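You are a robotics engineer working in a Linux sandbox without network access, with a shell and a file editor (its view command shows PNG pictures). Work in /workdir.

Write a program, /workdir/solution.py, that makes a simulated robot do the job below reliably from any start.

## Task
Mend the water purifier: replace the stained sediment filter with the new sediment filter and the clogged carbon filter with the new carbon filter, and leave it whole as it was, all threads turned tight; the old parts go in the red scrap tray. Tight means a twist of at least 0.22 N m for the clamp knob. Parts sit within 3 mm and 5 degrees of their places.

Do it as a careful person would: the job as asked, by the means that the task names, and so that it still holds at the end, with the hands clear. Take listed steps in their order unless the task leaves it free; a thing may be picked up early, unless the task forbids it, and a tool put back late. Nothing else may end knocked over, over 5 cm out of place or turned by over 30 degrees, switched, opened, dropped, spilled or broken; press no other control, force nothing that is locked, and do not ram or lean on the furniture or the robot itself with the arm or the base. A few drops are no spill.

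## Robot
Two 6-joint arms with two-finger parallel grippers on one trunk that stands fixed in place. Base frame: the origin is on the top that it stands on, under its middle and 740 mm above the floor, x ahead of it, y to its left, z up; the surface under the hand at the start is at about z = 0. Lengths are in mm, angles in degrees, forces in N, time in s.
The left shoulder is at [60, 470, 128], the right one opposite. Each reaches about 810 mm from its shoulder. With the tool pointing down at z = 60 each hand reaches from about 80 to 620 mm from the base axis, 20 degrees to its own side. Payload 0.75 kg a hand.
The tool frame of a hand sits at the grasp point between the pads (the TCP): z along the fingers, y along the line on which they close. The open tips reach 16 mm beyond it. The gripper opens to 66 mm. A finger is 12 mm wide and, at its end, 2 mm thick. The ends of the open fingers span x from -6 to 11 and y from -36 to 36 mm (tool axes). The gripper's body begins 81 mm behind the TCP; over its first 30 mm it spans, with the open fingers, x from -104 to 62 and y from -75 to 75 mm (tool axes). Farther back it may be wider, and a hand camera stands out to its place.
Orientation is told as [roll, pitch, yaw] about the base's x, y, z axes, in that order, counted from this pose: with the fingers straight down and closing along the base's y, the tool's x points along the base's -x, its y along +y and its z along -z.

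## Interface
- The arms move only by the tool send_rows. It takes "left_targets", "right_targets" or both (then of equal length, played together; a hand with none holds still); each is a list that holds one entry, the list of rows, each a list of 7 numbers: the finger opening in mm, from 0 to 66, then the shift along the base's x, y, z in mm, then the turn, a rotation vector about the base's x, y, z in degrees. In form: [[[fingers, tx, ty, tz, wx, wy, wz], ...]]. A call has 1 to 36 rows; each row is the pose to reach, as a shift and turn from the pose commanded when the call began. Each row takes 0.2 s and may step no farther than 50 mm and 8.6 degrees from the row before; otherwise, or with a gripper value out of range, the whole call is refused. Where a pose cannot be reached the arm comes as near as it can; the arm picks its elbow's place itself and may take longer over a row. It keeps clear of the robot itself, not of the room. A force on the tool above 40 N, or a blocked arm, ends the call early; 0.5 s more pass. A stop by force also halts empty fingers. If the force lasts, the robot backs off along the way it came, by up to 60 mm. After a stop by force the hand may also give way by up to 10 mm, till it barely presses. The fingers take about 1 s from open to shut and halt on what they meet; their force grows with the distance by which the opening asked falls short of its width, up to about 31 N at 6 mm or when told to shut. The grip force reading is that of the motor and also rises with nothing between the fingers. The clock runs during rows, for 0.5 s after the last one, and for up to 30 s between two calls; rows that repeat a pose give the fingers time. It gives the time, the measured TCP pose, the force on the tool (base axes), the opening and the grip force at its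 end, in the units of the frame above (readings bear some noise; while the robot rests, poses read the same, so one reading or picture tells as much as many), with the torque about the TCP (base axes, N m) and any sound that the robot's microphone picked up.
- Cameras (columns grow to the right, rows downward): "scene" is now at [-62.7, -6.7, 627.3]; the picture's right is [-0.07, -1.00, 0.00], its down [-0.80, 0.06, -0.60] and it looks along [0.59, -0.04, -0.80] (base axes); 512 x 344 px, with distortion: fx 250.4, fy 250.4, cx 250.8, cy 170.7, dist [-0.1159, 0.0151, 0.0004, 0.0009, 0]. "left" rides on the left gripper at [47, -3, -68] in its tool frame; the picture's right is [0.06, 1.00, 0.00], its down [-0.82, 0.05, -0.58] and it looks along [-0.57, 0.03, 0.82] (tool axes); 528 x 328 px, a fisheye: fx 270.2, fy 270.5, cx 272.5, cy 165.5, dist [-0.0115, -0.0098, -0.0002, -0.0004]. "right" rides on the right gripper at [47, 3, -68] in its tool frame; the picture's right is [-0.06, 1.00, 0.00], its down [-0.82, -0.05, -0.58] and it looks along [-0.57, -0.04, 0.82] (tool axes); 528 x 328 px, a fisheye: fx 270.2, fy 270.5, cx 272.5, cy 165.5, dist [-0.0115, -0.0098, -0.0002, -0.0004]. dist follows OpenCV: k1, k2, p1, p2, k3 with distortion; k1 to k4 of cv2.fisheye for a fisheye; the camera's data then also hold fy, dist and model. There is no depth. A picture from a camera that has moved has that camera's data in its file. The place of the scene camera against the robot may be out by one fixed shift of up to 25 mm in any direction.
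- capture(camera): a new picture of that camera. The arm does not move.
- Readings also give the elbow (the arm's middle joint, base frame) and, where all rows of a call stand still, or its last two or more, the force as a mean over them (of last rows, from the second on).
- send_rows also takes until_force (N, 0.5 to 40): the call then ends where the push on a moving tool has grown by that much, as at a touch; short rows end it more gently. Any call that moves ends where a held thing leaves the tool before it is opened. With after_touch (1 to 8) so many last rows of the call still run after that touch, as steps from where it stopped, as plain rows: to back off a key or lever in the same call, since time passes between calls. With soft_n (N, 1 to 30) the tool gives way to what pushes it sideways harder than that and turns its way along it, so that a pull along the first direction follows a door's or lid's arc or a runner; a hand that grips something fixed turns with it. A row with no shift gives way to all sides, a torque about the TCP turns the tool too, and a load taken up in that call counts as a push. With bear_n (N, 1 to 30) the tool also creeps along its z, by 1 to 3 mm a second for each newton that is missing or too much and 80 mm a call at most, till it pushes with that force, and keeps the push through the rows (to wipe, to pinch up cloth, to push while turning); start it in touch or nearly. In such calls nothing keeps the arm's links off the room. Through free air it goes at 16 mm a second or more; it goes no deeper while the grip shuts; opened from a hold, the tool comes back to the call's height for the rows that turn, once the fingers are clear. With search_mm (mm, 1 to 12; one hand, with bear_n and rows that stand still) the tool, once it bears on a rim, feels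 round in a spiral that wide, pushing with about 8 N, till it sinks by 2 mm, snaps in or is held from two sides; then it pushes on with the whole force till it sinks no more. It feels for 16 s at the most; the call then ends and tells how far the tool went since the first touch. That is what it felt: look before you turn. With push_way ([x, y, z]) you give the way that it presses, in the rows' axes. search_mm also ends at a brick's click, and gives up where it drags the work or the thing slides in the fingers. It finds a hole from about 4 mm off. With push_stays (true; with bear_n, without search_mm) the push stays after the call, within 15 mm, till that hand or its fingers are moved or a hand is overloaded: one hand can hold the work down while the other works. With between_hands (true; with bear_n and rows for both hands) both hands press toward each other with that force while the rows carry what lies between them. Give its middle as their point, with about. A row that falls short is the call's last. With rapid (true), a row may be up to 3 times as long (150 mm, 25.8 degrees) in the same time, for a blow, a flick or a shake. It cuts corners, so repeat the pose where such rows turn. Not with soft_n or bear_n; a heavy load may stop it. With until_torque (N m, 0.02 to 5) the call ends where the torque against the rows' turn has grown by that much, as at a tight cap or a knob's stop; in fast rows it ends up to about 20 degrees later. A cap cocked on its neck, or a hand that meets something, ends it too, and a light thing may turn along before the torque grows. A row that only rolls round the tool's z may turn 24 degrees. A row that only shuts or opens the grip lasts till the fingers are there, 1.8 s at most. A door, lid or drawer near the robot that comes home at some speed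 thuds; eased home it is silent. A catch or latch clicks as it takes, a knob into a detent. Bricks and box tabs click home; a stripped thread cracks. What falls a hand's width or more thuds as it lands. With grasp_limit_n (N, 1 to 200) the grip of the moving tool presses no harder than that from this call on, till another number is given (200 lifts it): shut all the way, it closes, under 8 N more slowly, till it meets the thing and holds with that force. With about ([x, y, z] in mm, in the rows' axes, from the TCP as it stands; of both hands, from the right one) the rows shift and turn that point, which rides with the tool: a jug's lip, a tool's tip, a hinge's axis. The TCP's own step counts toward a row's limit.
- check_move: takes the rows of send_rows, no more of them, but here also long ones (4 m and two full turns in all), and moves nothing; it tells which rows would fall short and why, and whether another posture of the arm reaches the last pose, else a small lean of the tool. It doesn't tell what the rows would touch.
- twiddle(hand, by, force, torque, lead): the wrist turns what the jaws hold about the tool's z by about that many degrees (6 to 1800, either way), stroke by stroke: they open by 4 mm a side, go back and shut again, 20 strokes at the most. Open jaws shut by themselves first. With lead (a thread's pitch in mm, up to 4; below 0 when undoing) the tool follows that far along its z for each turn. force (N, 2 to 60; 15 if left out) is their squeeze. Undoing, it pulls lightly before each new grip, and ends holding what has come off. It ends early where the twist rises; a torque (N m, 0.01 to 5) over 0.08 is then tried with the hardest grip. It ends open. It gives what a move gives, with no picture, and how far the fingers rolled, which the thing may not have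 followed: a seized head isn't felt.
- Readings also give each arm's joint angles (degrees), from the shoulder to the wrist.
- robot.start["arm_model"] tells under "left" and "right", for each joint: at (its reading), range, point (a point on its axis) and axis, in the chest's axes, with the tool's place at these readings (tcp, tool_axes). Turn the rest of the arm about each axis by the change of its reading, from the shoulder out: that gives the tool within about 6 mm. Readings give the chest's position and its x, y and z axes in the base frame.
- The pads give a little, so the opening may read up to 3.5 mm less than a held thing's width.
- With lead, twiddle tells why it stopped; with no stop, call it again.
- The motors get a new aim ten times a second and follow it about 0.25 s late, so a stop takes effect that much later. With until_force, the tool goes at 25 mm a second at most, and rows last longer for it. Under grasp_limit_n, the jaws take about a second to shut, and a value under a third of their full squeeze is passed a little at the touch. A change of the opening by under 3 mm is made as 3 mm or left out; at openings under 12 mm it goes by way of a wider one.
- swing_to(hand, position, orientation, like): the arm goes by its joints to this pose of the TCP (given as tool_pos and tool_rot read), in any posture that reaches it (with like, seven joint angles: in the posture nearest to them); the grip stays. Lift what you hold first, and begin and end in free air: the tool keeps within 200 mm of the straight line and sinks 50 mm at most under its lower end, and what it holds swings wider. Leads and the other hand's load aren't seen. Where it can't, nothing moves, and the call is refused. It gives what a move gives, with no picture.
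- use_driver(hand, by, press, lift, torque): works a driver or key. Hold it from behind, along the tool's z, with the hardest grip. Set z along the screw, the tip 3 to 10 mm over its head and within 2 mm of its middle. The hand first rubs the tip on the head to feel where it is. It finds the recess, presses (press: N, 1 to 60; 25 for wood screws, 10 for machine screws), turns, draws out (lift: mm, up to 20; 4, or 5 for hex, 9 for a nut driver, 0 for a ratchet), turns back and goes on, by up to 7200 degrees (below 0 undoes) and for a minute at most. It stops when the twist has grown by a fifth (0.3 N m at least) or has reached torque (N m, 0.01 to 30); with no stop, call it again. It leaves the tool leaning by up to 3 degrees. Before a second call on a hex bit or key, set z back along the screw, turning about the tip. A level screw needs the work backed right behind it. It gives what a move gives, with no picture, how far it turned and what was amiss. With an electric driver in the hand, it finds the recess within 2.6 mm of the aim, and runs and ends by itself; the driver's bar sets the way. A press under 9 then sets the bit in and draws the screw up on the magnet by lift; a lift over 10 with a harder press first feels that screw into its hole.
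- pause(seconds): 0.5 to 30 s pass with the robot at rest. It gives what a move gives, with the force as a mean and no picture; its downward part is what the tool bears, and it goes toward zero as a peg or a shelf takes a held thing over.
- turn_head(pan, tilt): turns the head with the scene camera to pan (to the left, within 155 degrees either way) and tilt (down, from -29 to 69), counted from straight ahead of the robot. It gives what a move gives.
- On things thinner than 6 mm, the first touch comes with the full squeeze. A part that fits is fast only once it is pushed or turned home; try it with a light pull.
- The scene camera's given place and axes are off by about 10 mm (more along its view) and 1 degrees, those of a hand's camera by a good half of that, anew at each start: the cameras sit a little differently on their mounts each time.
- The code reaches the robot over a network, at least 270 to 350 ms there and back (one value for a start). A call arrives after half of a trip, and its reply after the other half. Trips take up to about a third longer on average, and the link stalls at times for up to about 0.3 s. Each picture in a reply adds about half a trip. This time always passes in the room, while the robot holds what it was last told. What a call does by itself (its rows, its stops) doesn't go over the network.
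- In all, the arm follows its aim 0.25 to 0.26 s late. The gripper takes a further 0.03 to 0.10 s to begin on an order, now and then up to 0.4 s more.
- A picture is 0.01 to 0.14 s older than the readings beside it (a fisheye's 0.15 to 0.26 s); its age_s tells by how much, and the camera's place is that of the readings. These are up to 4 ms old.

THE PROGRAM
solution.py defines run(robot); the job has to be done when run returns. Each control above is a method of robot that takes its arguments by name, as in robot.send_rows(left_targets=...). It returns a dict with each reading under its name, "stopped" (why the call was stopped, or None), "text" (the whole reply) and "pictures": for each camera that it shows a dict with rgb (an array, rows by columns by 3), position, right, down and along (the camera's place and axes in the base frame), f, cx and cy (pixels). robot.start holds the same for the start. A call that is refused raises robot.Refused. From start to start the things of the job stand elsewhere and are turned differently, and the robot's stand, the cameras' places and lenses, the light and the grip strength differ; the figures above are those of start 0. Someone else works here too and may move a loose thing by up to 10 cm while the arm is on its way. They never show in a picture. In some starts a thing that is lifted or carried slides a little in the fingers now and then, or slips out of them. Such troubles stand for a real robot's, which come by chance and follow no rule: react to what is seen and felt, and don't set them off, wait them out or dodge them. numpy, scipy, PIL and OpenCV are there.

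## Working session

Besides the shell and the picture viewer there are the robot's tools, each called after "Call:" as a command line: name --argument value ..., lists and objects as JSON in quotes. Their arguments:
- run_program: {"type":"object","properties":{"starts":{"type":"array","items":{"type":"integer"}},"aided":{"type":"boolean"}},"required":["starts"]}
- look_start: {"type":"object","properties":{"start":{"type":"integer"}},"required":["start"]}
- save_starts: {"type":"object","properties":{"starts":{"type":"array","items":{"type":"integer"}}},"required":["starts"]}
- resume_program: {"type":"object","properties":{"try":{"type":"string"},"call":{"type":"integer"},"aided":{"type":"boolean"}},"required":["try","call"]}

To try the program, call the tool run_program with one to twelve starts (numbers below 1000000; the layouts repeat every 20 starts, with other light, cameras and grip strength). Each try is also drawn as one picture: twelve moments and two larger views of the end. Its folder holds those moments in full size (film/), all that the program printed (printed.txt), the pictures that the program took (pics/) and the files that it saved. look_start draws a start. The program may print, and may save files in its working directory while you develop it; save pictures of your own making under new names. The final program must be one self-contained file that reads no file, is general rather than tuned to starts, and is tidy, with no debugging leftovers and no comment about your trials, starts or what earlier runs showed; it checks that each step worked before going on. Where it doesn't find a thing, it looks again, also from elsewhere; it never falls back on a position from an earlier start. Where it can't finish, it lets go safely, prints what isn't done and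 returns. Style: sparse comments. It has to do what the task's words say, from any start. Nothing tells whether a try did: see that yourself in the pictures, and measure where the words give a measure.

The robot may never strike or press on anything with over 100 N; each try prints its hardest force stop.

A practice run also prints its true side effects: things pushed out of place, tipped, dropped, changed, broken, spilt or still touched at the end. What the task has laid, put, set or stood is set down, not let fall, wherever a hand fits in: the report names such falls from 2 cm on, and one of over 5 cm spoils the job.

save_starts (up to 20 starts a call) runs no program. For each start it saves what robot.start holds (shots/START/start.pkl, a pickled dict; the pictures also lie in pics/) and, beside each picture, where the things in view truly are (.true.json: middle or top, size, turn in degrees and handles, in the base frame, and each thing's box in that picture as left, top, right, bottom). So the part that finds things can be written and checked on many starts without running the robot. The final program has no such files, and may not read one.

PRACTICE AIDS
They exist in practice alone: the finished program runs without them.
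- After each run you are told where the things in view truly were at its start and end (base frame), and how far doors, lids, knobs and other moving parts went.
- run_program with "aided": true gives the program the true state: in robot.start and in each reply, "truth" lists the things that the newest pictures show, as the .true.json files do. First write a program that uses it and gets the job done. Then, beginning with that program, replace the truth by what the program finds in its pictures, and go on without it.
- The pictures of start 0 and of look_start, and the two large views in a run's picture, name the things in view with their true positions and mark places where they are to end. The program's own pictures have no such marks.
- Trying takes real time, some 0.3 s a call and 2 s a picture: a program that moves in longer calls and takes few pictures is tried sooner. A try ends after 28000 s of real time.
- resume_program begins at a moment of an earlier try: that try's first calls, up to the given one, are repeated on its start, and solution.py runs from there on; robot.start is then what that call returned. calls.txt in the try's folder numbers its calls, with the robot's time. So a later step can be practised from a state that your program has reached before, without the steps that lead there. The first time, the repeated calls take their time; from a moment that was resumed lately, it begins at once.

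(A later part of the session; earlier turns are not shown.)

```bash
cd /workdir; wc -l dev/p*.py; cat dev/p0_head.py dev/p1_geom.py dev/p2_pic.py dev/p3_fit.py
```

```text
   17 dev/p0_head.py
  117 dev/p1_geom.py
  141 dev/p2_pic.py
  368 dev/p3_fit.py
  117 dev/p4_parts.py
  253 dev/p5_hand.py
   81 dev/p6_a_search.py
  397 dev/p6_job.py
  391 dev/p7_steps.py
 1882 total
"""Replace the sediment and carbon filters of the water purifier.

Poses are 4 x 4 matrices in mm; angles are in degrees. The arms' readings are too coarse for this
job, so every part is measured in the hand's camera by fitting its outline to the picture.
"""
import collections
import copy
import functools
import itertools
import re

import cv2
import numpy as np
from scipy import ndimage
from scipy.optimize import least_squares
from scipy.spatial.transform import Rotation

# ---------------------------------------------------------------- geometry

X, Y, Z = np.eye(3)
DOWN, FLIP = np.diag([-1.0, 1, -1]), np.diag([1.0, -1, -1, 1])
SHOULDER = {'left': np.array([60.0, 470.0, 128.0]), 'right': np.array([60.0, -470.0, 128.0])}
OTHER = {'left': 'right', 'right': 'left'}
WRIST_TO_TCP = 199.7
ARM_SPAN = 605.9
JOINT_RANGE = np.array([-150, -95, 8, -110, 22, -165]), np.array([150, 64, 172, 110, 120, 165])
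WORK_AREA = np.array([-30.0, -540]), np.array([570.0, 540])
inv = np.linalg.inv
norm = np.linalg.norm


def rot(vector):
    return cv2.Rodrigues(np.radians(np.asarray(vector, float)))[0]


def rotvec(R):
    return np.degrees(Rotation.from_matrix(R).as_rotvec())


def pose(p=(0, 0, 0), R=None):
    T = np.eye(4)
    T[:3, 3] = p
    if R is not None:
        T[:3, :3] = R
    return T


def upright(x, y, z=0.0, yaw=0.0):
    return pose((x, y, z), rot(Z * yaw))


def shifted(T, by):
    return pose(by) @ T


def apply(T, points):
    return np.asarray(points, float) @ T[:3, :3].T + T[:3, 3]


def turned(R, centre):
    return pose(centre, R) @ pose(-centre)


def unit(v):
    return v / (norm(v, axis=-1, keepdims=True) + 1e-12)


def wrap(angle, period=360.0):
    return (angle + period / 2) % period - period / 2


def heading(v):
    return np.degrees(np.arctan2(v[1], v[0]))


def yaw_of(T):
    return heading(T[:3, 0])


def lean_of(T):
    return np.degrees(np.arccos(np.clip(T[2, 2], -1, 1)))


def align(a, b, share=1.0):
    """The smallest rotation that takes direction a to direction b, or a share of it."""
    axis = np.cross(a, b)
    return rot(unit(axis) * share * np.degrees(np.arctan2(norm(axis), np.dot(a, b))))


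def bearing(hand, p):
    return heading(np.asarray(p)[:2] - SHOULDER[hand][:2])


def pointing(yaw, tilt=0.0):
    """Fingers down, their tips swung forward by tilt along the heading yaw."""
    return rot(Z * yaw) @ rot(-Y * tilt) @ DOWN


def slack(hand, T):
    """How far the wrist is from the arm's full stretch at this tool pose."""
    return ARM_SPAN - norm(T[:3, 3] - T[:3, 2] * WRIST_TO_TCP - SHOULDER[hand])


def joints(hand, T):
    """The six joint angles of a tool pose, elbow up."""
    wrist = T[:3, 3] - T[:3, 2] * WRIST_TO_TCP - SHOULDER[hand]
    upper, crank = np.hypot(59.6, 300), np.degrees(np.arctan2(59.6, 300))
    bend = np.arccos(np.clip((wrist @ wrist - upper ** 2 - 300 ** 2) / (600 * upper), -1, 1))
    raised = np.arctan2(norm(wrist[:2]), wrist[2]) - np.arctan2(300 * np.sin(bend), upper + 300 * np.cos(bend))
    forearm = rot(Z * heading(wrist)) @ rot(Y * np.degrees(raised + bend))
    return np.array([heading(wrist), np.degrees(raised) - crank, np.degrees(bend) + crank,
                     *Rotation.from_matrix(forearm.T @ T[:3, :3]).as_euler('ZYZ', degrees=True)])


def tool_at(hand, q):
    upper = rot(Z * q[0]) @ rot(Y * q[1])
    forearm = upper @ rot(Y * q[2])
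    R = forearm @ rot(Z * q[3]) @ rot(Y * q[4]) @ rot(Z * q[5])
    return pose(SHOULDER[hand] + upper @ [59.6, 0, 300] + forearm[:, 2] * 300 + R[:, 2] * WRIST_TO_TCP, R)


def spin_of(hand, T):
    """The tool's turn about the vertical, counted from the arm's own plane."""
    flat = align(T[:3, 2], -Z) @ T[:3, :3]
    return wrap(heading(-flat[:, 0]) - bearing(hand, T[:3, 3] - T[:3, 2] * WRIST_TO_TCP))


def between(hand, A, B, share):
    """A pose on the straight way from A to B that keeps the wrist within its range."""
    p, z = A[:3, 3] + (B[:3, 3] - A[:3, 3]) * share, align(A[:3, 2], B[:3, 2], share) @ A[:3, 2]
    first, last = (bearing(hand, T[:3, 3] - T[:3, 2] * WRIST_TO_TCP) + spin_of(hand, T) for T in (A, B))
    return pose(p, align(-Z, z) @ pointing(first + (last - first) * share))


# ---------------------------------------------------------------- pictures

# Hue and its tolerance, then the ranges of saturation and of brightness.
TINTS = {'blue': (214, 14, 0.3, 1, 0.12, 1), 'red': (2, 9, 0.33, 1, 0.2, 1), 'purple': (290, 32, 0.15, 0.5, 0.25, 1),
         'green': (132, 25, 0.25, 1, 0.08, 1), 'pink': (322, 22, 0.14, 0.7, 0.2, 1), 'brown': (27, 12, 0.3, 1, 0.08, 1),
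         'white': (0, 180, 0, 0.2, 0.5, 1), 'grey': (0, 180, 0, 0.22, 0.14, 0.9), 'dark': (0, 180, 0, 0.34, 0, 0.6),
         'soot': (0, 180, 0, 0.34, 0.08, 0.85)}
UNKNOWN = 0.35


class Picture:
    def __init__(self, data):
        self.rgb = data['rgb'].astype(np.float32)
        self.smooth = cv2.GaussianBlur(self.rgb, (0, 0), 0.8)
        self.focal = np.array([data['f'], data['fy']])
        self.centre = np.array([data['cx'], data['cy']])
        self.dist = np.asarray(data['dist'], float)
        self.fisheye = data['model'] == 'fisheye'
        u, _, vt = np.linalg.svd(np.array([data['right'], data['down'], data['along']]).T)
        self.pose = pose(data['position'], u @ vt)
        self.size = self.rgb.shape[1::-1]
        cols, rows = np.meshgrid(np.arange(self.size[0]), np.arange(self.size[1]))
        radius = np.hypot(cols - self.centre[0], rows - self.centre[1])
        self.clear = (cols > 2) & (rows > 2) & (cols < self.size[0] - 3) & (rows < self.size[1] - 3)
        if self.fisheye:
            self.clear &= radius < 268

    def altered(self, **changes):
        other = copy.copy(self)
        vars(other).update({'tints': self.tints, **changes})
        vars(other).pop('edge_maps', None)
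        return other

    def shrunk(self, scale):
        shrink = lambda image: cv2.resize(image.astype(np.float32), None, fx=scale, fy=scale, interpolation=cv2.INTER_AREA)
        clear = shrink(self.clear) > 0.9
        return self.altered(rgb=shrink(self.rgb), smooth=shrink(self.smooth), tints=np.array([shrink(tint) for tint in self.tints]),
                            clear=clear, size=clear.shape[::-1], focal=self.focal * scale, centre=(self.centre + 0.5) * scale - 0.5)

    def warmth(self):
        """The picture without its shading, in which a white thing shows only its silhouette."""
        warm = 100 + 120 * (self.smooth[..., [0] * 3] - self.smooth[..., [2] * 3]) / (self.smooth.max(-1, keepdims=True) + 15)
        return self.altered(rgb=warm, smooth=warm)

    def changes(self, before):
        """The picture with only what differs from an earlier one."""
        change = np.log((self.smooth + 15) / (before.smooth + 15))
        changed = ndimage.binary_opening(norm(change - np.median(change, (0, 1)), axis=-1) > 0.2, np.ones((3, 3)))
        changed = ndimage.binary_dilation(changed, iterations=6)
        return self.altered(tints=self.tints * changed, clear=self.clear & changed)

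    def project(self, P):
        """Camera frame to pixels."""
        k = self.dist
        if self.fisheye:
            r = np.hypot(P[..., 0], P[..., 1]) + 1e-9
            angle = np.arctan2(r, P[..., 2])
            t = np.minimum(angle, 1.4) ** 2
            gain = angle * (1 + t * (k[0] + t * (k[1] + t * (k[2] + t * k[3])))) / r
        else:
            depth = np.maximum(P[..., 2], 1.0)
            t = np.minimum((P[..., 0] ** 2 + P[..., 1] ** 2) / depth ** 2, 3.0)
            gain = (1 + t * (k[0] + t * (k[1] + t * k[4]))) / depth
        return P[..., :2] * gain[..., None] * self.focal + self.centre

    def rays(self, pixels):
        """Pixels to unit directions in the camera frame."""
        xy = (np.asarray(pixels, float) - self.centre) / self.focal
        seen = norm(xy, axis=-1) + 1e-9
        k = self.dist if self.fisheye else self.dist[[0, 1, 4, 4]] * [1, 1, 1, 0]
        r = seen
        for _ in range(12):
            t = r * r
            r = seen / (1 + t * (k[0] + t * (k[1] + t * (k[2] + t * k[3]))))
        angle = r if self.fisheye else np.arctan(r)
        return np.concatenate([xy * (np.sin(angle) / seen)[..., None], np.cos(angle)[..., None]], -1)

    def shows(self, uv):
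        cols = np.clip(np.rint(uv[..., 0]).astype(int), 0, self.size[0] - 1)
        rows = np.clip(np.rint(uv[..., 1]).astype(int), 0, self.size[1] - 1)
        return self.clear[rows, cols]

    def colours(self, uv):
        flat = np.asarray(uv, np.float32).reshape(len(uv), -1, 2)
        found = cv2.remap(self.smooth, flat, None, cv2.INTER_LINEAR, borderMode=cv2.BORDER_REPLICATE)
        return found.reshape(*np.shape(uv)[:-1], 3)

    def outline(self, points, tangents):
        """Pixels and picture normals of edge points given in the camera frame."""
        uv = self.project(points)
        along = unit(self.project(points + 0.2 * tangents) - uv)
        return uv, along[:, ::-1] * [1, -1]

    def crossings(self, uv, normals, reach, sign=0):
        """Offsets and strengths (0 to 1) of the picture's edges along each normal."""
        steps = np.arange(-reach - 1, reach + 1.01, 0.5)
        line = uv[:, None] + steps[:, None] * normals[:, None]
        aside = normals[:, None, ::-1] * [1.5, -1.5]
        profile = (self.colours(line) + self.colours(line + aside) + self.colours(line - aside)) / 3
        change = profile[:, 2:] - profile[:, :-2]
        slope = norm(change, axis=-1)
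        slope[np.reshape(sign, (-1, 1)) * change.sum(-1) < 0] = 0
        before, at, after = slope[:, :-2], slope[:, 1:-1], slope[:, 2:]
        peak = (at >= before) & (at > after) & self.shows(line[:, 2:-2])
        offsets = steps[2:-2] + 0.25 * (before - after) / np.minimum(before - 2 * at + after, -1e-6) * peak
        contrast = np.maximum(at - 1.5, 0) / (profile[:, 2:-2].mean(-1) + 30)
        return offsets, peak * contrast / (contrast + 0.08)

    def tints(self):
        """How well each pixel matches each tint, from 0 to 1."""
        hue, saturation, value = cv2.split(cv2.cvtColor(self.smooth / 255, cv2.COLOR_RGB2HSV))
        saturation = saturation * np.minimum(value / 0.15, 1)
        beyond = [np.max([(np.abs(wrap(hue - middle)) - tolerance) / 10, (pale - saturation) / 0.08,
                          (saturation - deep) / 0.08, (dark - value) / 0.1, (value - bright) / 0.12], 0)
                  for middle, tolerance, pale, deep, dark, bright in TINTS.values()]
        glare = self.smooth.min(-1) > 235
        return np.where(self.clear, np.clip(1 - np.array(beyond), UNKNOWN * glare, 1), UNKNOWN)

    def sample(self, maps, layers, points):
        """Values of stacked maps at points given in the camera frame."""
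        uv = np.rint(self.project(points.astype(np.float32))).astype(int)
        return maps[layers, np.clip(uv[..., 1], 0, self.size[1] - 1), np.clip(uv[..., 0], 0, self.size[0] - 1)]

    def edge_maps(self):
        """Nearness to an edge, for each of eight directions of its normal."""
        soft = cv2.GaussianBlur(self.rgb, (0, 0), 1.2)
        dx, dy = (cv2.Sobel(soft, cv2.CV_32F, i, 1 - i, scale=1 / 8) for i in (1, 0))
        light = soft.mean(-1) + 30
        maps = []
        for a in np.arange(8) * np.pi / 8:
            across = norm(dx * np.cos(a) + dy * np.sin(a), axis=-1)
            along = norm(dy * np.cos(a) - dx * np.sin(a), axis=-1)
            contrast = (np.maximum(across - 1.5 * along - 1.0, 0) / light).astype(np.float32)
            strength = contrast / (contrast + 0.06) * self.clear
            strength = cv2.GaussianBlur(cv2.dilate(strength, np.ones((3, 3))), (0, 0), 1.5)
            maps.append(np.where(self.clear, strength, 0.2))
        return np.array(maps, np.float32)


# ---------------------------------------------------------------- outline fitting

def line(a, b, spacing):
    a, b = np.asarray(a, float), np.asarray(b, float)
    n = max(2, int(norm(b - a) / spacing))
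    return a + (b - a) * ((np.arange(n) + 0.5) / n)[:, None], np.tile(unit(b - a), (n, 1))


def stack(edges):
    return tuple(np.vstack(column) for column in zip(*edges))


class Cylinder:
    def __init__(self, radius, z0, z1, at=(0, 0), edges='top side foot', solid=True):
        self.radius, self.z0, self.z1, self.edges, self.solid = radius, z0, z1, edges, solid
        self.at = np.array([*at, 0.0])

    def rim(self, z, n=24):
        a = np.arange(n) * 2 * np.pi / n
        out = np.stack([np.cos(a), np.sin(a), 0 * a], 1)
        return self.at + self.radius * out + Z * z, np.cross(Z, out)

    def corners(self):
        return np.vstack([self.rim(self.z0)[0], self.rim(self.z1)[0]])

    def gap(self, points):
        return norm((points - self.at)[..., :2], axis=-1) - self.radius

    def outline(self, eye):
        n = int(max(12, 2.2 * self.radius))
        parts = []
        for name, z, facing in (('top', self.z1, 0), ('foot', self.z0, 0), ('back', self.z1, -1), ('front', self.z0, 1), ('front', self.z1, 1)):
            if name in self.edges:
                points, tangents = self.rim(z, n)
                shown = facing * ((points - self.at) * (eye - points))[:, :2].sum(1) >= 0
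                parts.append((points[shown], tangents[shown]))
        toward = eye - self.at
        distance = norm(toward[:2])
        if 'side' in self.edges and distance > self.radius + 2:
            for side in (1, -1):
                a = np.arctan2(toward[1], toward[0]) + side * np.arccos(self.radius / distance)
                p = self.at + self.radius * np.array([np.cos(a), np.sin(a), 0])
                parts.append(line(p + Z * self.z0, p + Z * self.z1, 4.0))
        return parts

    def crossing(self, points, rays):
        p, d = (points - self.at)[:, :2], rays[:, :2]
        a, b = (d * d).sum(1) + 1e-9, (p * d).sum(1)
        root = np.sqrt(np.maximum(b * b - a * ((p * p).sum(1) - (self.radius - 0.3) ** 2), 0))
        return (-b - root) / a, (-b + root) / a


class Box:
    def __init__(self, half, z0, z1, at=(0, 0), edges='top side foot', solid=True, chamfer=3.0):
        self.half, self.z0, self.z1, self.edges, self.solid = np.ones(2) * half, z0, z1, edges, solid
        self.at, self.chamfer = np.array([*at, 0.0]), chamfer

    @property
    def plan(self):
        return self.at + np.array([[1, 1, 0], [-1, 1, 0], [-1, -1, 0], [1, -1, 0]]) * [*self.half, 0]

    def corners(self):
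        return np.array([a + (b - a) * s + Z * z for a, b in zip(self.plan, np.roll(self.plan, 1, 0))
                         for s in np.arange(0, 1, 0.1) for z in (self.z0, self.z1)])

    def gap(self, points):
        return norm(np.maximum(np.abs((points - self.at)[..., :2]) - self.half, 0), axis=-1)

    def outline(self, eye):
        parts = []
< truncated lines 357-360 >
...elf.edges and np.cross(b - a, eye - a)[2] > 0):
                    parts.append(line(a + cut + Z * z, b - cut + Z * z, 4.0 if name == 'top' else 7.0))
            if 'side' in self.edges:
                parts.append(line(a + Z * self.z0, a + Z * self.z1, 6.0))
        return parts

    def crossing(self, points, rays):
        p, d = (points - self.at)[:, :2], rays[:, :2] + 1e-9
        a, b = (0.3 - self.half - p) / d, (self.half - 0.3 - p) / d
        return np.minimum(a, b).max(1), np.maximum(a, b).min(1)


class Model:
    """Solids and coloured spots about an origin at the thing's foot. It looks alike after a turn by period.

    The edges of its sole matter only once it has fallen. If hollow, it has too many inside to tell apart.
    """

    def __init__(self, shapes, spots, period, sole=(), hollow=False):
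        self.shapes, self.spots, self.period, self.sole, self.hollow = shapes, spots, period, sole, hollow
        self.corners = np.vstack([shape.corners() for shape in shapes])
        self.radius, self.height = norm(self.corners[:, :2], axis=1).max(), self.corners[:, 2].max()
        self.middle, self.squat = Z * self.height / 2, not period and self.height < 2 * self.radius

    def stance(self, foot, lean):
        """The pose in which it rests over a point, leaning by so much."""
        R = rot(Y * lean)
        return pose(foot - R @ self.middle * [1, 1, 0] - Z * (self.corners @ R[2]).min(), R)

    def ends(self, T):
        """The pose, and the same place with the ends swapped."""
        return [T, T @ pose(Z * self.height) @ FLIP]

    def levelled(self, T):
        """The lean of a squat thing hardly shows, so it is taken to lie flat or on its side."""
        z = T[:3, 2]
        axis = unit(z * Z if abs(z[2]) > 0.7 else z - z * Z)
        return turned(align(z, axis), apply(T, self.middle)) @ T if self.squat else T

    def summit(self, T):
        return np.array([*apply(T, self.middle)[:2], apply(T, self.corners)[:, 2].max()])

    def sunk(self, T):
        """How far it is to be raised to rest on the table, unless it seems to lie on something."""
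        lowest = apply(T, self.corners)[:, 2].min()
        return -lowest if lowest < 10 else 0.0

    def whole(self):
        return Model([*self.shapes, *self.sole], self.spots, self.period, hollow=self.hollow)

    def joined(self, other, at):
        shapes = [copy.copy(shape) for shape in other.shapes]
        for shape in shapes:
            shape.at, shape.z0, shape.z1 = shape.at + [*at[:2], 0], shape.z0 + at[2], shape.z1 + at[2]
        return Model(self.shapes + shapes, self.spots + [(tint, points + at) for tint, points in other.spots], self.period)

    def visible(self, points, eye):
        rays = eye - points + 1e-9
        seen = np.ones(len(points), bool)
        for shape in self.shapes:
            if shape.solid:
                first, last = shape.crossing(points, rays)
                low, high = np.sort([(z - points[:, 2]) / rays[:, 2] for z in (shape.z0 + 0.3, shape.z1 - 0.3)], 0)
                seen &= np.maximum(np.maximum(first, low), 0) >= np.minimum(np.minimum(last, high), 1)
        return seen

    def edges(self, eye):
        """Points and tangents of the edges that can be seen from eye."""
        points, tangents = stack(edge for shape in self.shapes for edge in shape.outline(eye))
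        seen = self.visible(points, eye)
        return points[seen], tangents[seen]

    def dots(self, eye):
        """The spots that can be seen from eye, and for each the index of its tint."""
        points = np.vstack([points for _, points in self.spots])
        tints = np.concatenate([[list(TINTS).index(tint)] * len(points) for tint, points in self.spots])
        seen = self.visible(points, eye)
        return points[seen], tints[seen]


def hide(picture, polygon, margin=3):
    mask = np.zeros(picture.clear.shape, np.uint8)
    corners = [np.rint(np.clip(polygon, -2000, 2000)).astype(np.int32)]
    cv2.fillPoly(mask, corners, 1)
    cv2.polylines(mask, corners, True, 1, 2 * margin)
    picture.clear = picture.clear & (mask == 0)


def hide_hull(picture, points):
    hide(picture, cv2.convexHull(picture.project(points).astype(np.float32))[:, 0])


def hide_shapes(picture, shapes, T):
    for shape in shapes:
        hide_hull(picture, apply(T, shape.corners()))


def nudged(T, step):
    return T @ pose(step[:3], rot(step[3:]))


def difference(A, B):
    D = inv(A) @ B
    return np.concatenate([D[:3, 3], rotvec(D[:3, :3])])


def refine(picture, edges, T, prior, spread, reaches=(7, 4, 2.5, 2), sign=0):
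    """Pull the pose T (camera frame) onto the picture's edges. Gives it, its share of matched edge and their count."""
    weight = 1 / np.asarray(spread, float) ** 2
    for reach in reaches:
        points, tangents = edges(inv(T)[:3, 3])
        uv, normals = picture.outline(apply(T, points), tangents @ T[:3, :3].T)
        shown = picture.shows(uv)
        if shown.sum() < 8:
            return T, 0.0, 0
        points, uv, normals = points[shown], uv[shown], normals[shown]
        offsets, strengths = picture.crossings(uv, normals, reach, sign)
        index = np.arange(len(uv))
        for width in (reach * 0.7, reach * 0.45, reach * 0.3):
            moved = ((picture.project(apply(T, points)) - uv) * normals).sum(1)
            slopes = np.stack([((picture.project(apply(nudged(T, step), points)) - uv) * normals).sum(1) - moved
                               for step in np.eye(6) * 0.05], 1) / 0.05
            gaps = offsets - moved[:, None]
            votes = strengths / (1 + (gaps / width) ** 2)
            best = votes.argmax(1)
            gap, strength = gaps[index, best], strengths[index, best]
            trust = strength / (1 + (gap / width) ** 2) ** 2 / max(width, 1.0) ** 2
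            T = nudged(T, np.linalg.solve(slopes.T @ (slopes * trust[:, None]) + np.diag(weight),
                                          slopes.T @ (trust * gap) - weight * difference(prior, T)))
    matched = np.minimum(strength / 0.45, 1) * np.exp(-0.5 * (gap / 1.0) ** 2)
    return T, matched.mean(), len(matched)


def slide(picture, edges, T, window, keep):
    """The best shifts of the outline across the picture, as (score, pose)."""
    points, tangents = edges(inv(T)[:3, 3])
    placed = apply(T, points)
    uv, normals = picture.outline(placed, tangents @ T[:3, :3].T)
    near = (placed[:, 2] > 0) & (np.abs(uv - np.divide(picture.size, 2)) < np.divide(picture.size, 2) + window).all(1)
    if near.sum() < 8:
        return []
    uv, normals = uv[near], normals[near]
    way = np.rint(np.arctan2(normals[:, 1], normals[:, 0]) / np.pi * 8).astype(int) % 8
    steps = np.arange(-window, window + 1, 2)
    cols, rows = (np.clip(np.rint(uv[:, i, None] + steps).astype(int), 0, picture.size[i] - 1) for i in (0, 1))
    score = (picture.edge_maps[way[:, None, None], rows[:, :, None], cols[:, None, :]] - 0.2).sum(0) / np.sqrt(len(uv))
    peaks = np.argwhere(score == ndimage.maximum_filter(score, 5))
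    middle = np.median(uv, 0)
    found = []
    for r, c in sorted(peaks, key=lambda rc: -score[tuple(rc)])[:keep]:
        turn = align(picture.rays(middle), picture.rays(middle + steps[[c, r]]))
        found.append((score[r, c], pose(R=turn) @ T))
    return found


def steps(limit, step):
    n = int(np.ceil(limit / step - 0.3))
    return np.linspace(-limit, limit, 2 * n + 1) if n > 0 else np.zeros(1)


def sweep(picture, model, camera, guess, radius, lift, turn, keep, edges=True):
    """Try the guess shifted on a grid and turned about the vertical. Gives the best few as (score, pose)."""
    middle, level = apply(guess, model.middle), abs(guess[2, 2]) > 0.999
    grain = (3 if edges else 6) * norm(apply(camera @ guess, Z * model.height)) / picture.focal[0]
    across = steps(radius, grain)
    shifts = np.stack(np.meshgrid(across, across, steps(lift, 2 * grain), indexing='ij'), -1)
    places = middle[:2] + shifts[..., :2]
    inside = ((places > WORK_AREA[0]) & (places < WORK_AREA[1])).all(-1)
    offsets = (shifts @ camera[:3, :3].T)[..., None, :]
    period, lever = (model.period, model.radius) if level else (360, max(model.radius, model.height / 2))
    poses = [turned(rot(Z * yaw), middle) @ guess
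             for yaw in steps(min(turn, period / 2), np.degrees(grain / lever) * (1.5 if edges else 2.5))]
    scores = []
    for T in camera @ poses:
        points, tints = model.dots(inv(T)[:3, 3])
        thin = slice(None, None, len(points) // 50 + 1)
        score = 0.5 * picture.sample(picture.tints, tints[thin], apply(T, points[thin]) + offsets).mean(-1)
        if edges:
            points, tangents = model.edges(inv(T)[:3, 3])
            uv, normals = picture.outline(apply(T, points), tangents @ T[:3, :3].T)
            near = np.flatnonzero((np.abs(uv - picture.centre) < picture.centre + 40).all(1))
            near = near[::len(near) // 130 + 1]
            ways = np.rint(np.arctan2(normals[near, 1], normals[near, 0]) / np.pi * 8).astype(int) % 8
            score += picture.sample(picture.edge_maps, ways, apply(T, points[near]) + offsets).sum(-1) / max(len(near), 30)
        score *= inside
        scores.append(ndimage.gaussian_filter(score, 0 if edges else 1))
    scores = np.array(scores)
    peaks = np.argwhere(scores == ndimage.maximum_filter(scores, 5))
    return [(scores[tuple(i)], shifted(poses[i[0]], shifts[tuple(i[1:])]))
            for i in peaks[np.argsort(-scores[tuple(peaks.T)])[:keep]]]


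Fit = collections.namedtuple('Fit', 'pose share tint')


def judge(picture, model, guess, spread, reaches=(5, 3.5, 2.5, 2)):
    """Refine a guess in the camera frame. Gives the pose and the shares of matched edge and tint."""
    T, share, count = refine(picture, model.edges, guess, guess, spread, reaches)
    points, tints = model.dots(inv(T)[:3, 3])
    shown = picture.shows(picture.project(apply(T, points)))
    tint = picture.sample(picture.tints, tints[shown], apply(T, points[shown])).mean() if shown.sum() > 2 else 0.0
    return Fit(T, share * min(count / 30, 1), tint)


def merit(fit):
    return fit.share + 0.5 * fit.tint


def suited(picture, model, T):
    return picture.warmth() if model.hollow and inv(T)[2, 3] < 0 else picture


def locate(picture, model, camera, guess, radius, lift, turn, lean):
    """Search a picture for a thing near a guess. Gives the best fit."""
    picture = suited(picture, model, camera @ guess)
    guesses = [guess]
    near = 25 * norm(apply(camera @ guess, Z * model.height)) / picture.focal[0]
    if radius > near:
        guesses = [T for _, T in sweep(picture, model, camera, guess, radius, 0, turn, 3, edges=False)] + guesses
    starts = [start for T in guesses for start in sweep(picture, model, camera, T, min(radius, near), lift, turn, 2)]
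    spread = [15, 15, lift + 1, lean, lean, max(lean, 5) if model.period else 0.01]
    reaches = (9, 6, 4, 2.5, 2) if lean > 5 else (5, 3.5, 2.5, 2)
    return max((judge(picture, model, camera @ T, spread, reaches) for _, T in sorted(starts, key=lambda start: -start[0])[:4]), key=merit)


def coarse(picture, model, T, radius=24):
    """The picture, shrunk so that the thing at this pose has about this radius in pixels."""
    return picture.shrunk(min(radius * norm(apply(T, model.middle)) / max(model.radius, model.height / 2) / picture.focal[0], 1))


def appraise(picture, model, T):
    """Fit a rough pose in the camera frame. Gives the fit and its credit, below 0 if the picture speaks against it."""
    spread = [10, 10, 10, 8, 8, 6] if model.period else [10, 10, 10, 4, 4, 0.01]
    picture = suited(picture, model, T)
    small = coarse(picture, model, T)
    T, share, _ = judge(picture, model, judge(small, model, T, spread).pose, spread)
    eye = inv(T)[:3, 3]
    cells = np.unique(np.rint(small.project(apply(T, model.edges(eye)[0])) / 1.7), axis=0) * 1.7
    points, tints = model.dots(eye)
    inside, tint = small.sample(small.tints, tints, apply(T, points)).mean(), np.bincount(tints).argmax()
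    colour = np.median(small.colours(small.project(apply(T, points[tints == tint]))), 0)
    body = np.zeros(small.clear.shape, np.uint8)
    cv2.fillConvexPoly(body, cv2.convexHull(np.rint(small.project(apply(T, model.corners))).astype(np.int32)), 1)
    around = (np.abs(ndimage.distance_transform_edt(1 - body) - 4) < 2) & small.clear
    alike = np.exp(-(norm(np.log((small.smooth[around] + 15) / (colour + 15)), axis=-1) / 0.6) ** 2)
    outside = small.tints[tint][around] @ alike / (around.sum() + 100)
    return T, (share - 0.5) * small.shows(cells).sum() / np.sqrt(100 * len(cells)) + 0.6 * (inside - UNKNOWN - outside)


def likeness(before, after, model, T):
    """How well two pictures agree along the edges of a thing at the pose T; 1 if it has not moved."""
    points, tangents = model.edges((inv(T) @ before.pose)[:3, 3])
    slopes = []
    for picture in (before, after):
        seen = inv(picture.pose) @ T
        uv, normals = picture.outline(apply(seen, points), tangents @ seen[:3, :3].T)
        slope = np.diff(np.log(picture.colours(uv[:, None] + steps(3, 1)[:, None] * normals[:, None]) + 15), axis=1)
        slopes.append(unit((slope / (norm(slope, axis=(1, 2), keepdims=True) + 0.25)).ravel()))
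    return slopes[0] @ slopes[1]


TIP_NEAR, TIP_FAR = np.array([8.69, 0.1, 16.08]), np.array([-1.49, -0.04, 15.91])
FINGER_INSIDE, FINGER_OUTSIDE = np.array([-0.364, 0.101, -1]), np.array([0.18, 0.509, -1])


def finger_outline(opening):
    parts = [line(TIP_NEAR + 20 * FINGER_OUTSIDE, TIP_NEAR + 1.5 * FINGER_OUTSIDE, 1.5),
             line(TIP_NEAR - X, TIP_FAR + X, 1.0),
             line(TIP_FAR + 1.5 * FINGER_INSIDE, TIP_FAR + 45 * FINGER_INSIDE, 2.5)]
    points, tangents = stack(parts)
    points = points + Y * opening / 2
    return np.vstack([points, points * [1, -1, 1]]), np.vstack([tangents, tangents * [-1, 1, -1]])


def hide_fingers(picture, tool, opening):
    knuckle = TIP_NEAR + 19 * FINGER_OUTSIDE
    path = [knuckle + Y * 250, knuckle + Y * 60, knuckle, TIP_NEAR, TIP_FAR, TIP_FAR + 80 * FINGER_INSIDE]
    points = np.vstack([np.linspace(a, b, 8) for a, b in zip(path, path[1:])]) + Y * opening / 2
    for side in (1, -1):
        uv = picture.project(apply(tool, points * [1, side, 1]))
        border = picture.centre[0] + side * 400
        hide(picture, np.vstack([uv, [uv[-1, 0], 400], [border, 400], [border, uv[0, 1]]]))


def find_fingers(picture, nominal, opening):
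    """The tool's true pose in its camera's frame, from the fingers' outline."""
    edges = lambda eye: finger_outline(opening)
    nominal = nominal @ pose(X * 2.7)
    guesses = [shifted(nominal, Z * depth) for depth in (-14, -7, 0, 7, 14)]
    starts = sorted((s for guess in guesses for s in slide(picture, edges, guess, 36, 2)), key=lambda s: -s[0])
    fits = [refine(picture, edges, pose(T[:3, 3], nominal[:3, :3]), nominal, [5, 5, 7, 0.3, 0.3, 0.4], sign=-1)
            for _, T in starts[:4]]
    return max(fits, key=lambda fit: fit[1])[:2]
```

```bash
cd /workdir; cat dev/p4_parts.py dev/p5_hand.py
```

```text
# ---------------------------------------------------------------- the parts

def circle(radius, z, n=8):
    return Cylinder(radius, z, z).rim(z, n)[0]


def square(half, z):
    return np.array([[x, y, z] for x in (-half, 0, half) for y in (-half, 0, half) if x or y], float)


def ring(radius, z):
    return Cylinder(radius, z, z, edges='top', solid=False)


def filter_model(tint):
    spots = np.vstack([circle(5, 100, 4), circle(12, 100), *(circle(22, z, 5) for z in (35, 60))])
    return Model([Cylinder(22, 3, 97, edges='side foot back'), Cylinder(19.5, 0, 100, edges='top'), ring(22, 76), ring(22, 86)],
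                 [(tint, spots)], 0, [ring(19.5, 0), ring(22, 14), ring(22, 24)])


def tray_model(tint, height):
    spots = np.vstack([square(30, 4), square(58, 4), Box(70, 0, height - 3).corners()[1::2]])
    return Model([Box(75, 0, height, edges='top', solid=False, chamfer=16)], [(tint, spots)], 90)


SOCKETS = {'sediment': np.array([-38.0, -38, 26]), 'carbon': np.array([38.0, -38, 26]),
           'membrane': np.array([38.0, 38, 26]), 'mineral': np.array([-38.0, 38, 26])}
COVER = Model([Box(75, 0, 56.5), Cylinder(17, 63, 76.25, edges='top side')],
              [('blue', np.vstack([circle(4, 78, 4), circle(11, 78, 12)])),
               ('white', np.vstack([square(35, 56.5), square(66, 56.5), square(75, 28), square(35, 0), square(70, 0)]))], 90, hollow=True)
COVER_OUTLINE = Model([Box(74.6, 0, 53.5, edges='back side foot'), COVER.shapes[1]], [], 90)
HEAD = Model([Box(70, 7, 13, edges='top foot'), Cylinder(20.5, 13, 33), ring(4.6, 33),
              *(Cylinder(27.75, 0, 7, at[:2], '', False) for at in SOCKETS.values())],
             [('grey', np.vstack([circle(14, 33, 4), *(square(half, z) for half in (45, 64) for z in (7, 13))]))], 90,
             [ring(4.6, 7), *(Cylinder(radius, 0, 7, at[:2], edges, False) for at in SOCKETS.values()
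                              for radius, edges in ((27.75, 'front'), (23, 'back')))])
KNOB = Model([Cylinder(18, 4, 21, edges='top side'), ring(4.2, 21), Cylinder(11, 0, 4, edges='')],
             [('dark', np.vstack([circle(7, 21, 5), circle(13, 21, 10), circle(18, 12), circle(14, 4)]))], 0,
             [ring(18, 4), ring(4.2, 0), Cylinder(11, 0, 4, edges='front')])

HEAD_SEAT, KNOB_SEAT, COVER_SEAT = Z * 119, Z * 152, Z * 125
PITCH, THREAD, SWEEP, TWIST = 1.25, 7.5, 330.0, 0.3
STROKE = PITCH * SWEEP / 360
BASE = Box(74.5, 0, 26, edges='top', chamfer=8)
TAP, TAP_ON_ANY_SIDE = Box((32, 14), 0, 125, (100, 0), '', False), [Box(half, 0, 125, (0, 0), '', False) for half in ((132, 14), (14, 132))]
ROD = Cylinder(4, 26, 164.5, edges='top side')
CLOSED_BODY = Model([BASE, *TAP_ON_ANY_SIDE, ROD, Box(56, 26, 126, edges='')], [('white', square(69, 26))], 90)
STRIPPED_BODY = Model([*CLOSED_BODY.shapes[:-1], *(Cylinder(22, 26, 126, at[:2], 'top') for at in SOCKETS.values())],
                      CLOSED_BODY.spots, 90)
OPEN_BODY = Model([BASE, TAP, ROD, *(Cylinder(27.75, 26, 37.5, at[:2], edges='top') for at in SOCKETS.values())],
                  [('white', square(69, 26))], 360)
FILTER_TOP = Model([ring(19.5, 100)], [], 0)

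ROBOT = [Cylinder(55, 0, 45), Cylinder(32, 0, 700), *(Cylinder(72, 0, 700, at[:2]) for at in SHOULDER.values())]
ROBOT_FEET = [ROBOT[0], *(Cylinder(80, 0, 100, at[:2]) for at in SHOULDER.values())]
PAD = np.array([2.5, 0, 13])


def off_robot(points):
    return np.min([np.maximum(shape.gap(points), points[..., 2] - shape.z1).min(-1) for shape in ROBOT], 0)


def holding(point, yaw, tilt):
    """The tool pose with the pads at a point."""
    return pose(point, pointing(yaw, tilt)) @ pose(-PAD)


YAWS = np.arange(0, 360, 15)
TURNS = np.array([upright(0, 0, 0, yaw) for yaw in YAWS])
HOLDS = np.array([[holding((0, 0, 0), yaw, tilt) for tilt in range(-40, 53, 4)] for yaw in YAWS])


class Grip:
    """Tool poses, in a thing's frame, that put the pads where it is width across. Drawn back by over, the hand is clear.

    The grip suits a thing that leans by about lean.
    """

    def __init__(self, holds, width, over, lean=0):
        self.holds, self.width, self.over, self.lean = holds, width, over, lean
        self.opening = np.clip(width + 20, 40, 66)


def under_grip(point, width, over, tilt):
    """A grip from below that closes toward the thing's axis: on any of four sides or, on the axis, any way round."""
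    across = [upright(*point, heading(point) + way) @ FLIP for way in (90, -90)]
    holds = np.array([holding((0, 0, 0), 0, lean) for lean in steps(tilt, 4)])
    turns = TURNS[::6] if any(point[:2]) else TURNS[:12]
    return Grip(np.array([turn @ T @ holds for turn in turns for T in across]), width, over, 180)


SIDE_GRIP = Grip(np.array([[holding(Z * 42, yaw, tilt) for tilt in range(74, 111, 4)] for yaw in range(-30, 31, 10)]), 44, 22, 90)


class Thing:
    """Something on the table. The pads take it at the height contact; depth frees it from its seat.

    When it is astray it may lean by about one of leans, and the grip fallen may be the only one left.
    """

    def __init__(self, name, own, contact=0, width=0, depth=0, leans=(0, 28, 58, 90), fallen=SIDE_GRIP):
        self.name, self.own, self.contact, self.depth, self.leans = name, own, contact, depth, leans
        self.top, self.fallen = Grip(pose(Z * contact) @ HOLDS, width, own.height - contact), fallen
        self.pose, self.astray = upright(300, 0), False
        self.parts, self.views, self.missed = {}, {}, []

    @property
    def model(self):
        if self.astray:
            return self.own.whole()
        return functools.reduce(lambda model, part: model.joined(part.own, self.parts[part][:3, 3]), self.parts, self.own)

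    @property
    def summit(self):
        return self.model.summit(self.pose)


# ---------------------------------------------------------------- the hands

LENS = np.array([47.0, 0, -68])
SIGHT = rot(-Y * 22) @ Z
SLACK = 12.0
AWKWARD, RELAY = 60.0, 9.0
MEETING = np.array([260.0, 0, 330])


class Trouble(Exception):
    pass


def jaws(opening):
    return np.array([(x, side * (opening / 2 + y), 16 - back) for back in range(0, 90, 14) for side in (1, -1)
                     for x in (-3 - 0.36 * back, 10 + 0.18 * back) for y in (0, min(3 + back / 2, 42))])


def bite(grip):
    """Points in the space that the finger tips sweep as they close."""
    across = np.outer((0.5, -0.5), np.linspace(grip.width, grip.opening, 3))
    return np.array(list(itertools.product((-3, 3.5, 10), across.flat, (2, 16))))


def hull(opening):
    """Points on the outside of the fingers, the gripper's body and the camera, in the tool frame."""
    body = itertools.product(np.linspace(-104, 62, 7), np.linspace(-75, 75, 7), [-81])
    return np.array([*jaws(opening), *body, *itertools.product((35, 66), (-20, 0, 20), [-60])])


class Hand:
    """One arm. Its pose is the reading, corrected by what its camera has shown of level things."""

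    def __init__(self, robot, name, readings):
        self.robot, self.name, self.readings = robot, name, readings
        self.side = 1 if name == 'left' else -1
        self.opening = 66.0
        self.held, self.grip, self.grasp = None, None, np.eye(4)
        self.skew = np.eye(3)
        self.rise = 0.0
        self.aim = DOWN if norm(rotvec(DOWN @ self.reading[:3, :3].T)) < 3 else self.reading[:3, :3]
        self.mount = inv(Picture(robot.start['pictures'][name]).pose) @ self.reading

    def read(self, key):
        return np.asarray(self.readings[f'{self.name}_{key}'], float)

    def call(self, control, **arguments):
        reply = getattr(self.robot, control)(**arguments)
        self.readings.update(reply)
        return reply

    @property
    def reading(self):
        return pose(self.read('tool_pos'), Rotation.from_euler('xyz', self.read('tool_rot'), degrees=True).as_matrix() @ DOWN)

    @property
    def width(self):
        return float(self.read('gripper_width'))

    @property
    def spin(self):
        """The wrist's roll about the tool's z."""
        return -self.side * self.read('joint angles')[6]

    @property
    def outside(self):
        """Points on the hand and its load, in the tool frame."""
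        load = [shape.corners() * [share, share, 1] for shape in self.held.own.shapes for share in (1, 0.6, 0.2)]
        return np.vstack([hull(self.width), apply(self.grasp, np.vstack(load))])

    def about_wrist(self, T, skew, rise):
        wrist = T[:3, 3] - T[:3, 2] * WRIST_TO_TCP
        swing = rot(Z * bearing(self.name, wrist))
        R = swing @ skew @ swing.T @ T[:3, :3]
        return pose(wrist + R[:, 2] * WRIST_TO_TCP + Z * rise, R)

    @property
    def pose(self):
        return self.about_wrist(self.reading, self.skew, self.rise)

    def level(self, seen, height):
        """Correct the pose by a level thing at a known height, seen at this pose in the tool frame."""
        T = self.reading
        swing = rot(Z * bearing(self.name, T[:3, 3] - T[:3, 2] * WRIST_TO_TCP))
        self.skew = swing.T @ align((T @ seen)[:3, 2], Z) @ swing
        self.rise += height - (self.pose @ seen)[2, 3]

    def send(self, path, **options):
        """Play tool poses as rows. The command keeps the lead that it now has over the reading."""
        now = self.reading
        swing = rot(Z * bearing(self.name, now[:3, 3]))
        lead = swing.T @ self.aim @ now[:3, :3].T @ swing
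        rows, aims = [], []
        for T in path:
            T = self.about_wrist(T, self.skew.T, -self.rise)
            swing = rot(Z * bearing(self.name, T[:3, 3]))
            aims.append(swing @ lead @ swing.T @ T[:3, :3])
            turn = rotvec(aims[-1] @ self.aim.T)
            if rows and norm(turn) > 1 and norm(turn - rows[-1][4:]) > 180:
                turn = turn - 360 * unit(turn)
            rows.append([self.opening, *(T[:3, 3] - now[:3, 3]), *turn])
        reply = self.call('send_rows', **{f'{self.name}_targets': [np.round(rows, 3).tolist()]}, **options)
        short = re.search(r'out of reach.*?row (\d+)', reply['text'])
        now, aim = self.reading, aims[int(short[1]) - 1 if short else -1]
        if 'now the measured' in (reply['stopped'] or ''):
            aim = now[:3, :3]
        elif reply['stopped'] or norm(rotvec(aim @ now[:3, :3].T)) > 4:
            aim = swing @ lead @ swing.T @ now[:3, :3]
        self.aim = aim
        if self.held and ('left the tool' in (reply['stopped'] or '') or self.width < max(self.grip.width - 12, 2.5)):
            thing, self.held = self.held, None
            thing.pose, thing.astray = self.pose @ self.grasp, True
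            raise Trouble(f'the {thing.name} slipped out of the fingers')
        return reply

    def roll(self, target, by, climb=0.0, rate=20.0, **options):
        """Turn about the tool's own axis, starting from the pose target."""
        n = int(np.ceil(abs(by) / rate))
        shares = [*(np.arange(1, n + 1) / n), 1.0]
        return self.send([shifted(target, Z * climb * s) @ pose(R=rot(Z * by * s)) for s in shares], **options)

    def way(self, stations, step):
        """Rows through these poses, slower at both ends."""
        legs = list(zip([self.pose, *stations], stations))
        turn = lambda A, B: 5 * max(norm(difference(between(self.name, A, B, s), between(self.name, A, B, s + 0.2))[3:]) for s in (0, 0.8))
        marks = np.cumsum([0] + [max(norm(B[:3, 3] - A[:3, 3]) / step, turn(A, B) / 7, 0.01) for A, B in legs])
        n = int(np.ceil(1.3 * marks[-1]))
        shares = np.arange(1, n + 1) / n
        places = np.interp(shares - 0.3 * np.sin(2 * np.pi * shares) / (2 * np.pi), marks / marks[-1], range(len(marks)))
        return [between(self.name, *legs[int(at)], at % 1) for at in np.minimum(places, len(legs) - 1e-6)]

    def shaken(self, path, sizes):
        """The path with each joint shaken a little, which frees it from its friction."""
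        shakes = np.outer(sizes * (-1) ** np.arange(len(path)), [1, 1, -1, 1, -1, 1])
        angles = [joints(self.name, T) for T in path]
        return [T @ inv(tool_at(self.name, q)) @ tool_at(self.name, q + shake) for T, q, shake in zip(path, angles, shakes)]

    def go(self, target, step=25.0, shake=False, via=()):
        path = self.way([*via, target], step) + (self.shaken([target] * 12, np.linspace(0.9, 0.1, 12)) if shake else []) + [target]
        while path:
            if self.send(path[:36])['stopped']:
                raise Trouble(f'the {self.name} hand met something')
            if norm((self.pose - path[:36][-1])[:3, 3]) > 70:
                raise Trouble(f'the {self.name} hand cannot reach so far')
            path = self.way(path[36:37], step) + path[37:] if path[36:] else []

    def settle(self, target, within, tries, step=25.0):
        for _ in range(tries):
            off = target[:3, 3] - self.pose[:3, 3]
            if norm(off * [1, 1, 0.25]) < within and norm(difference(self.pose, target)[3:]) < within:
                break
            self.go(shifted(target, -Z * np.clip(0.25 * off[2], -2, 2)), step, shake=True)

    def fingers(self, opening):
        self.opening = float(opening)
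        return self.send([self.pose] * 3)

    def release(self):
        grip, self.held, self.grip = self.grip, None, None
        self.fingers(grip.opening)
        self.go(self.pose @ pose(-Z * (grip.over + 25)), 8)

    def reachable(self, T):
        """The pose, drawn back toward the shoulder as far as the arm's span and its wrist ask."""
        back = -(rot(Z * bearing(self.name, T[:3, 3])) @ X)
        for _ in range(60):
            if slack(self.name, T) > SLACK / 2 and joints(self.name, T)[4] < JOINT_RANGE[1][4]:
                break
            T = shifted(T, 5 * back)
        return T

    def travel(self, target, height):
        """Up to a safe height, across, and down to the target."""
        start = self.pose
        for T in (shifted(T, Z * max(height - T[2, 3], 0)) for T in (start, target)):
            if min(norm(difference(T, end)) for end in (start, target)) > 8:
                self.go(self.reachable(T), 32)
        self.go(target, 32 if target[2, 3] > height - 8 else 20)

    def tilt_for(self, point, yaw):
        """The least tilt with which the pads reach a point."""
        for tilt in range(50):
            if slack(self.name, holding(point, yaw, tilt)) > SLACK:
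                return tilt
        return 90

    def viewpoint(self, point, distance):
        for tilt in range(0 if norm((point - SHOULDER[self.name])[:2]) > 190 else -24, 60, 2):
            R = pointing(bearing(self.name, point), tilt)
            T = pose(point - R @ (LENS + distance * SIGHT), R)
            if slack(self.name, T) > SLACK:
                break
        return T

    def picture(self):
        picture = Picture(self.robot.capture(camera=self.name)['pictures'][self.name])
        hide_fingers(picture, self.mount, self.width)
        return picture

    def calibrate(self):
        picture = Picture(self.robot.capture(camera=self.name)['pictures'][self.name])
        self.mount, share = find_fingers(picture, inv(picture.pose) @ self.reading, self.width)
        return share

    def measure(self, picture, thing, guess, radius, lift, turn):
        model, camera = thing.model, self.mount @ inv(self.pose)
        if not thing.astray:
            return locate(picture, model, camera, guess, radius, lift, turn, 4 if model.period and not self.held else 1.5)
        middle = apply(guess, model.middle)
        facing = turned(align(Z, inv(camera)[:3, 3] - middle), middle)
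        return locate(picture, model, camera @ facing, inv(facing) @ guess, radius, lift, turn, 1.5 if model.squat else 8)

    def look(self, thing, radius=12, lift=6, turn=4, picture=None):
        """Measure a thing near its last place. Tells whether it is there."""
        picture = picture or self.picture()
        if self.held:
            hide_shapes(picture, self.held.own.shapes, self.mount @ self.grasp)
        T, share, tint = self.measure(picture, thing, thing.pose, radius, lift, turn)
        seen = inv(self.mount) @ T
        enough = 0.68 if tint < 0.45 else 0.38 if thing.astray and radius < 20 else 0.5
        found = share > enough and (thing.astray or lean_of(self.pose @ seen) < 8)
        if found and thing.astray:
            self.rise += thing.own.sunk(self.pose @ seen)
            thing.pose = self.pose @ seen
        elif found:
            self.adopt(thing, seen)
        return found

    def adopt(self, thing, seen):
        """Note where a standing thing is, given its pose in the tool frame."""
        self.level(seen, thing.pose[2, 3])
        T = self.pose @ seen
        thing.pose = upright(*T[:3, 3], yaw_of(T))
        thing.views[self.name] = thing.pose, self.skew, self.rise

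    def recall(self, thing):
        """Take up again what this hand last measured at a thing."""
        if self.name in thing.views:
            thing.pose, self.skew, self.rise = thing.views[self.name]

    def inspect(self, picture=None):
        """Measure how the held thing sits in the fingers. Tells whether it could be seen."""
        picture = picture or self.picture()
        model = self.held.own
        spread = [5, 5, 8, 6, 6, 6 if model.period else 0.01]
        for swings, enough in (((0, -4, 4), 0.45), ((-9, 9, -14, 14, -19, 19), 0.55)):
            guesses = [self.mount @ pose(Z * slid) @ turned(rot(Y * swing), PAD) @ self.grasp for slid in (0, 5) for swing in swings]
            T, share, _ = max((refine(picture, model.edges, guess, guess, spread) for guess in guesses), key=lambda fit: fit[1])
            if share > enough:
                self.grasp = inv(self.mount) @ T
                return True
        return False
```

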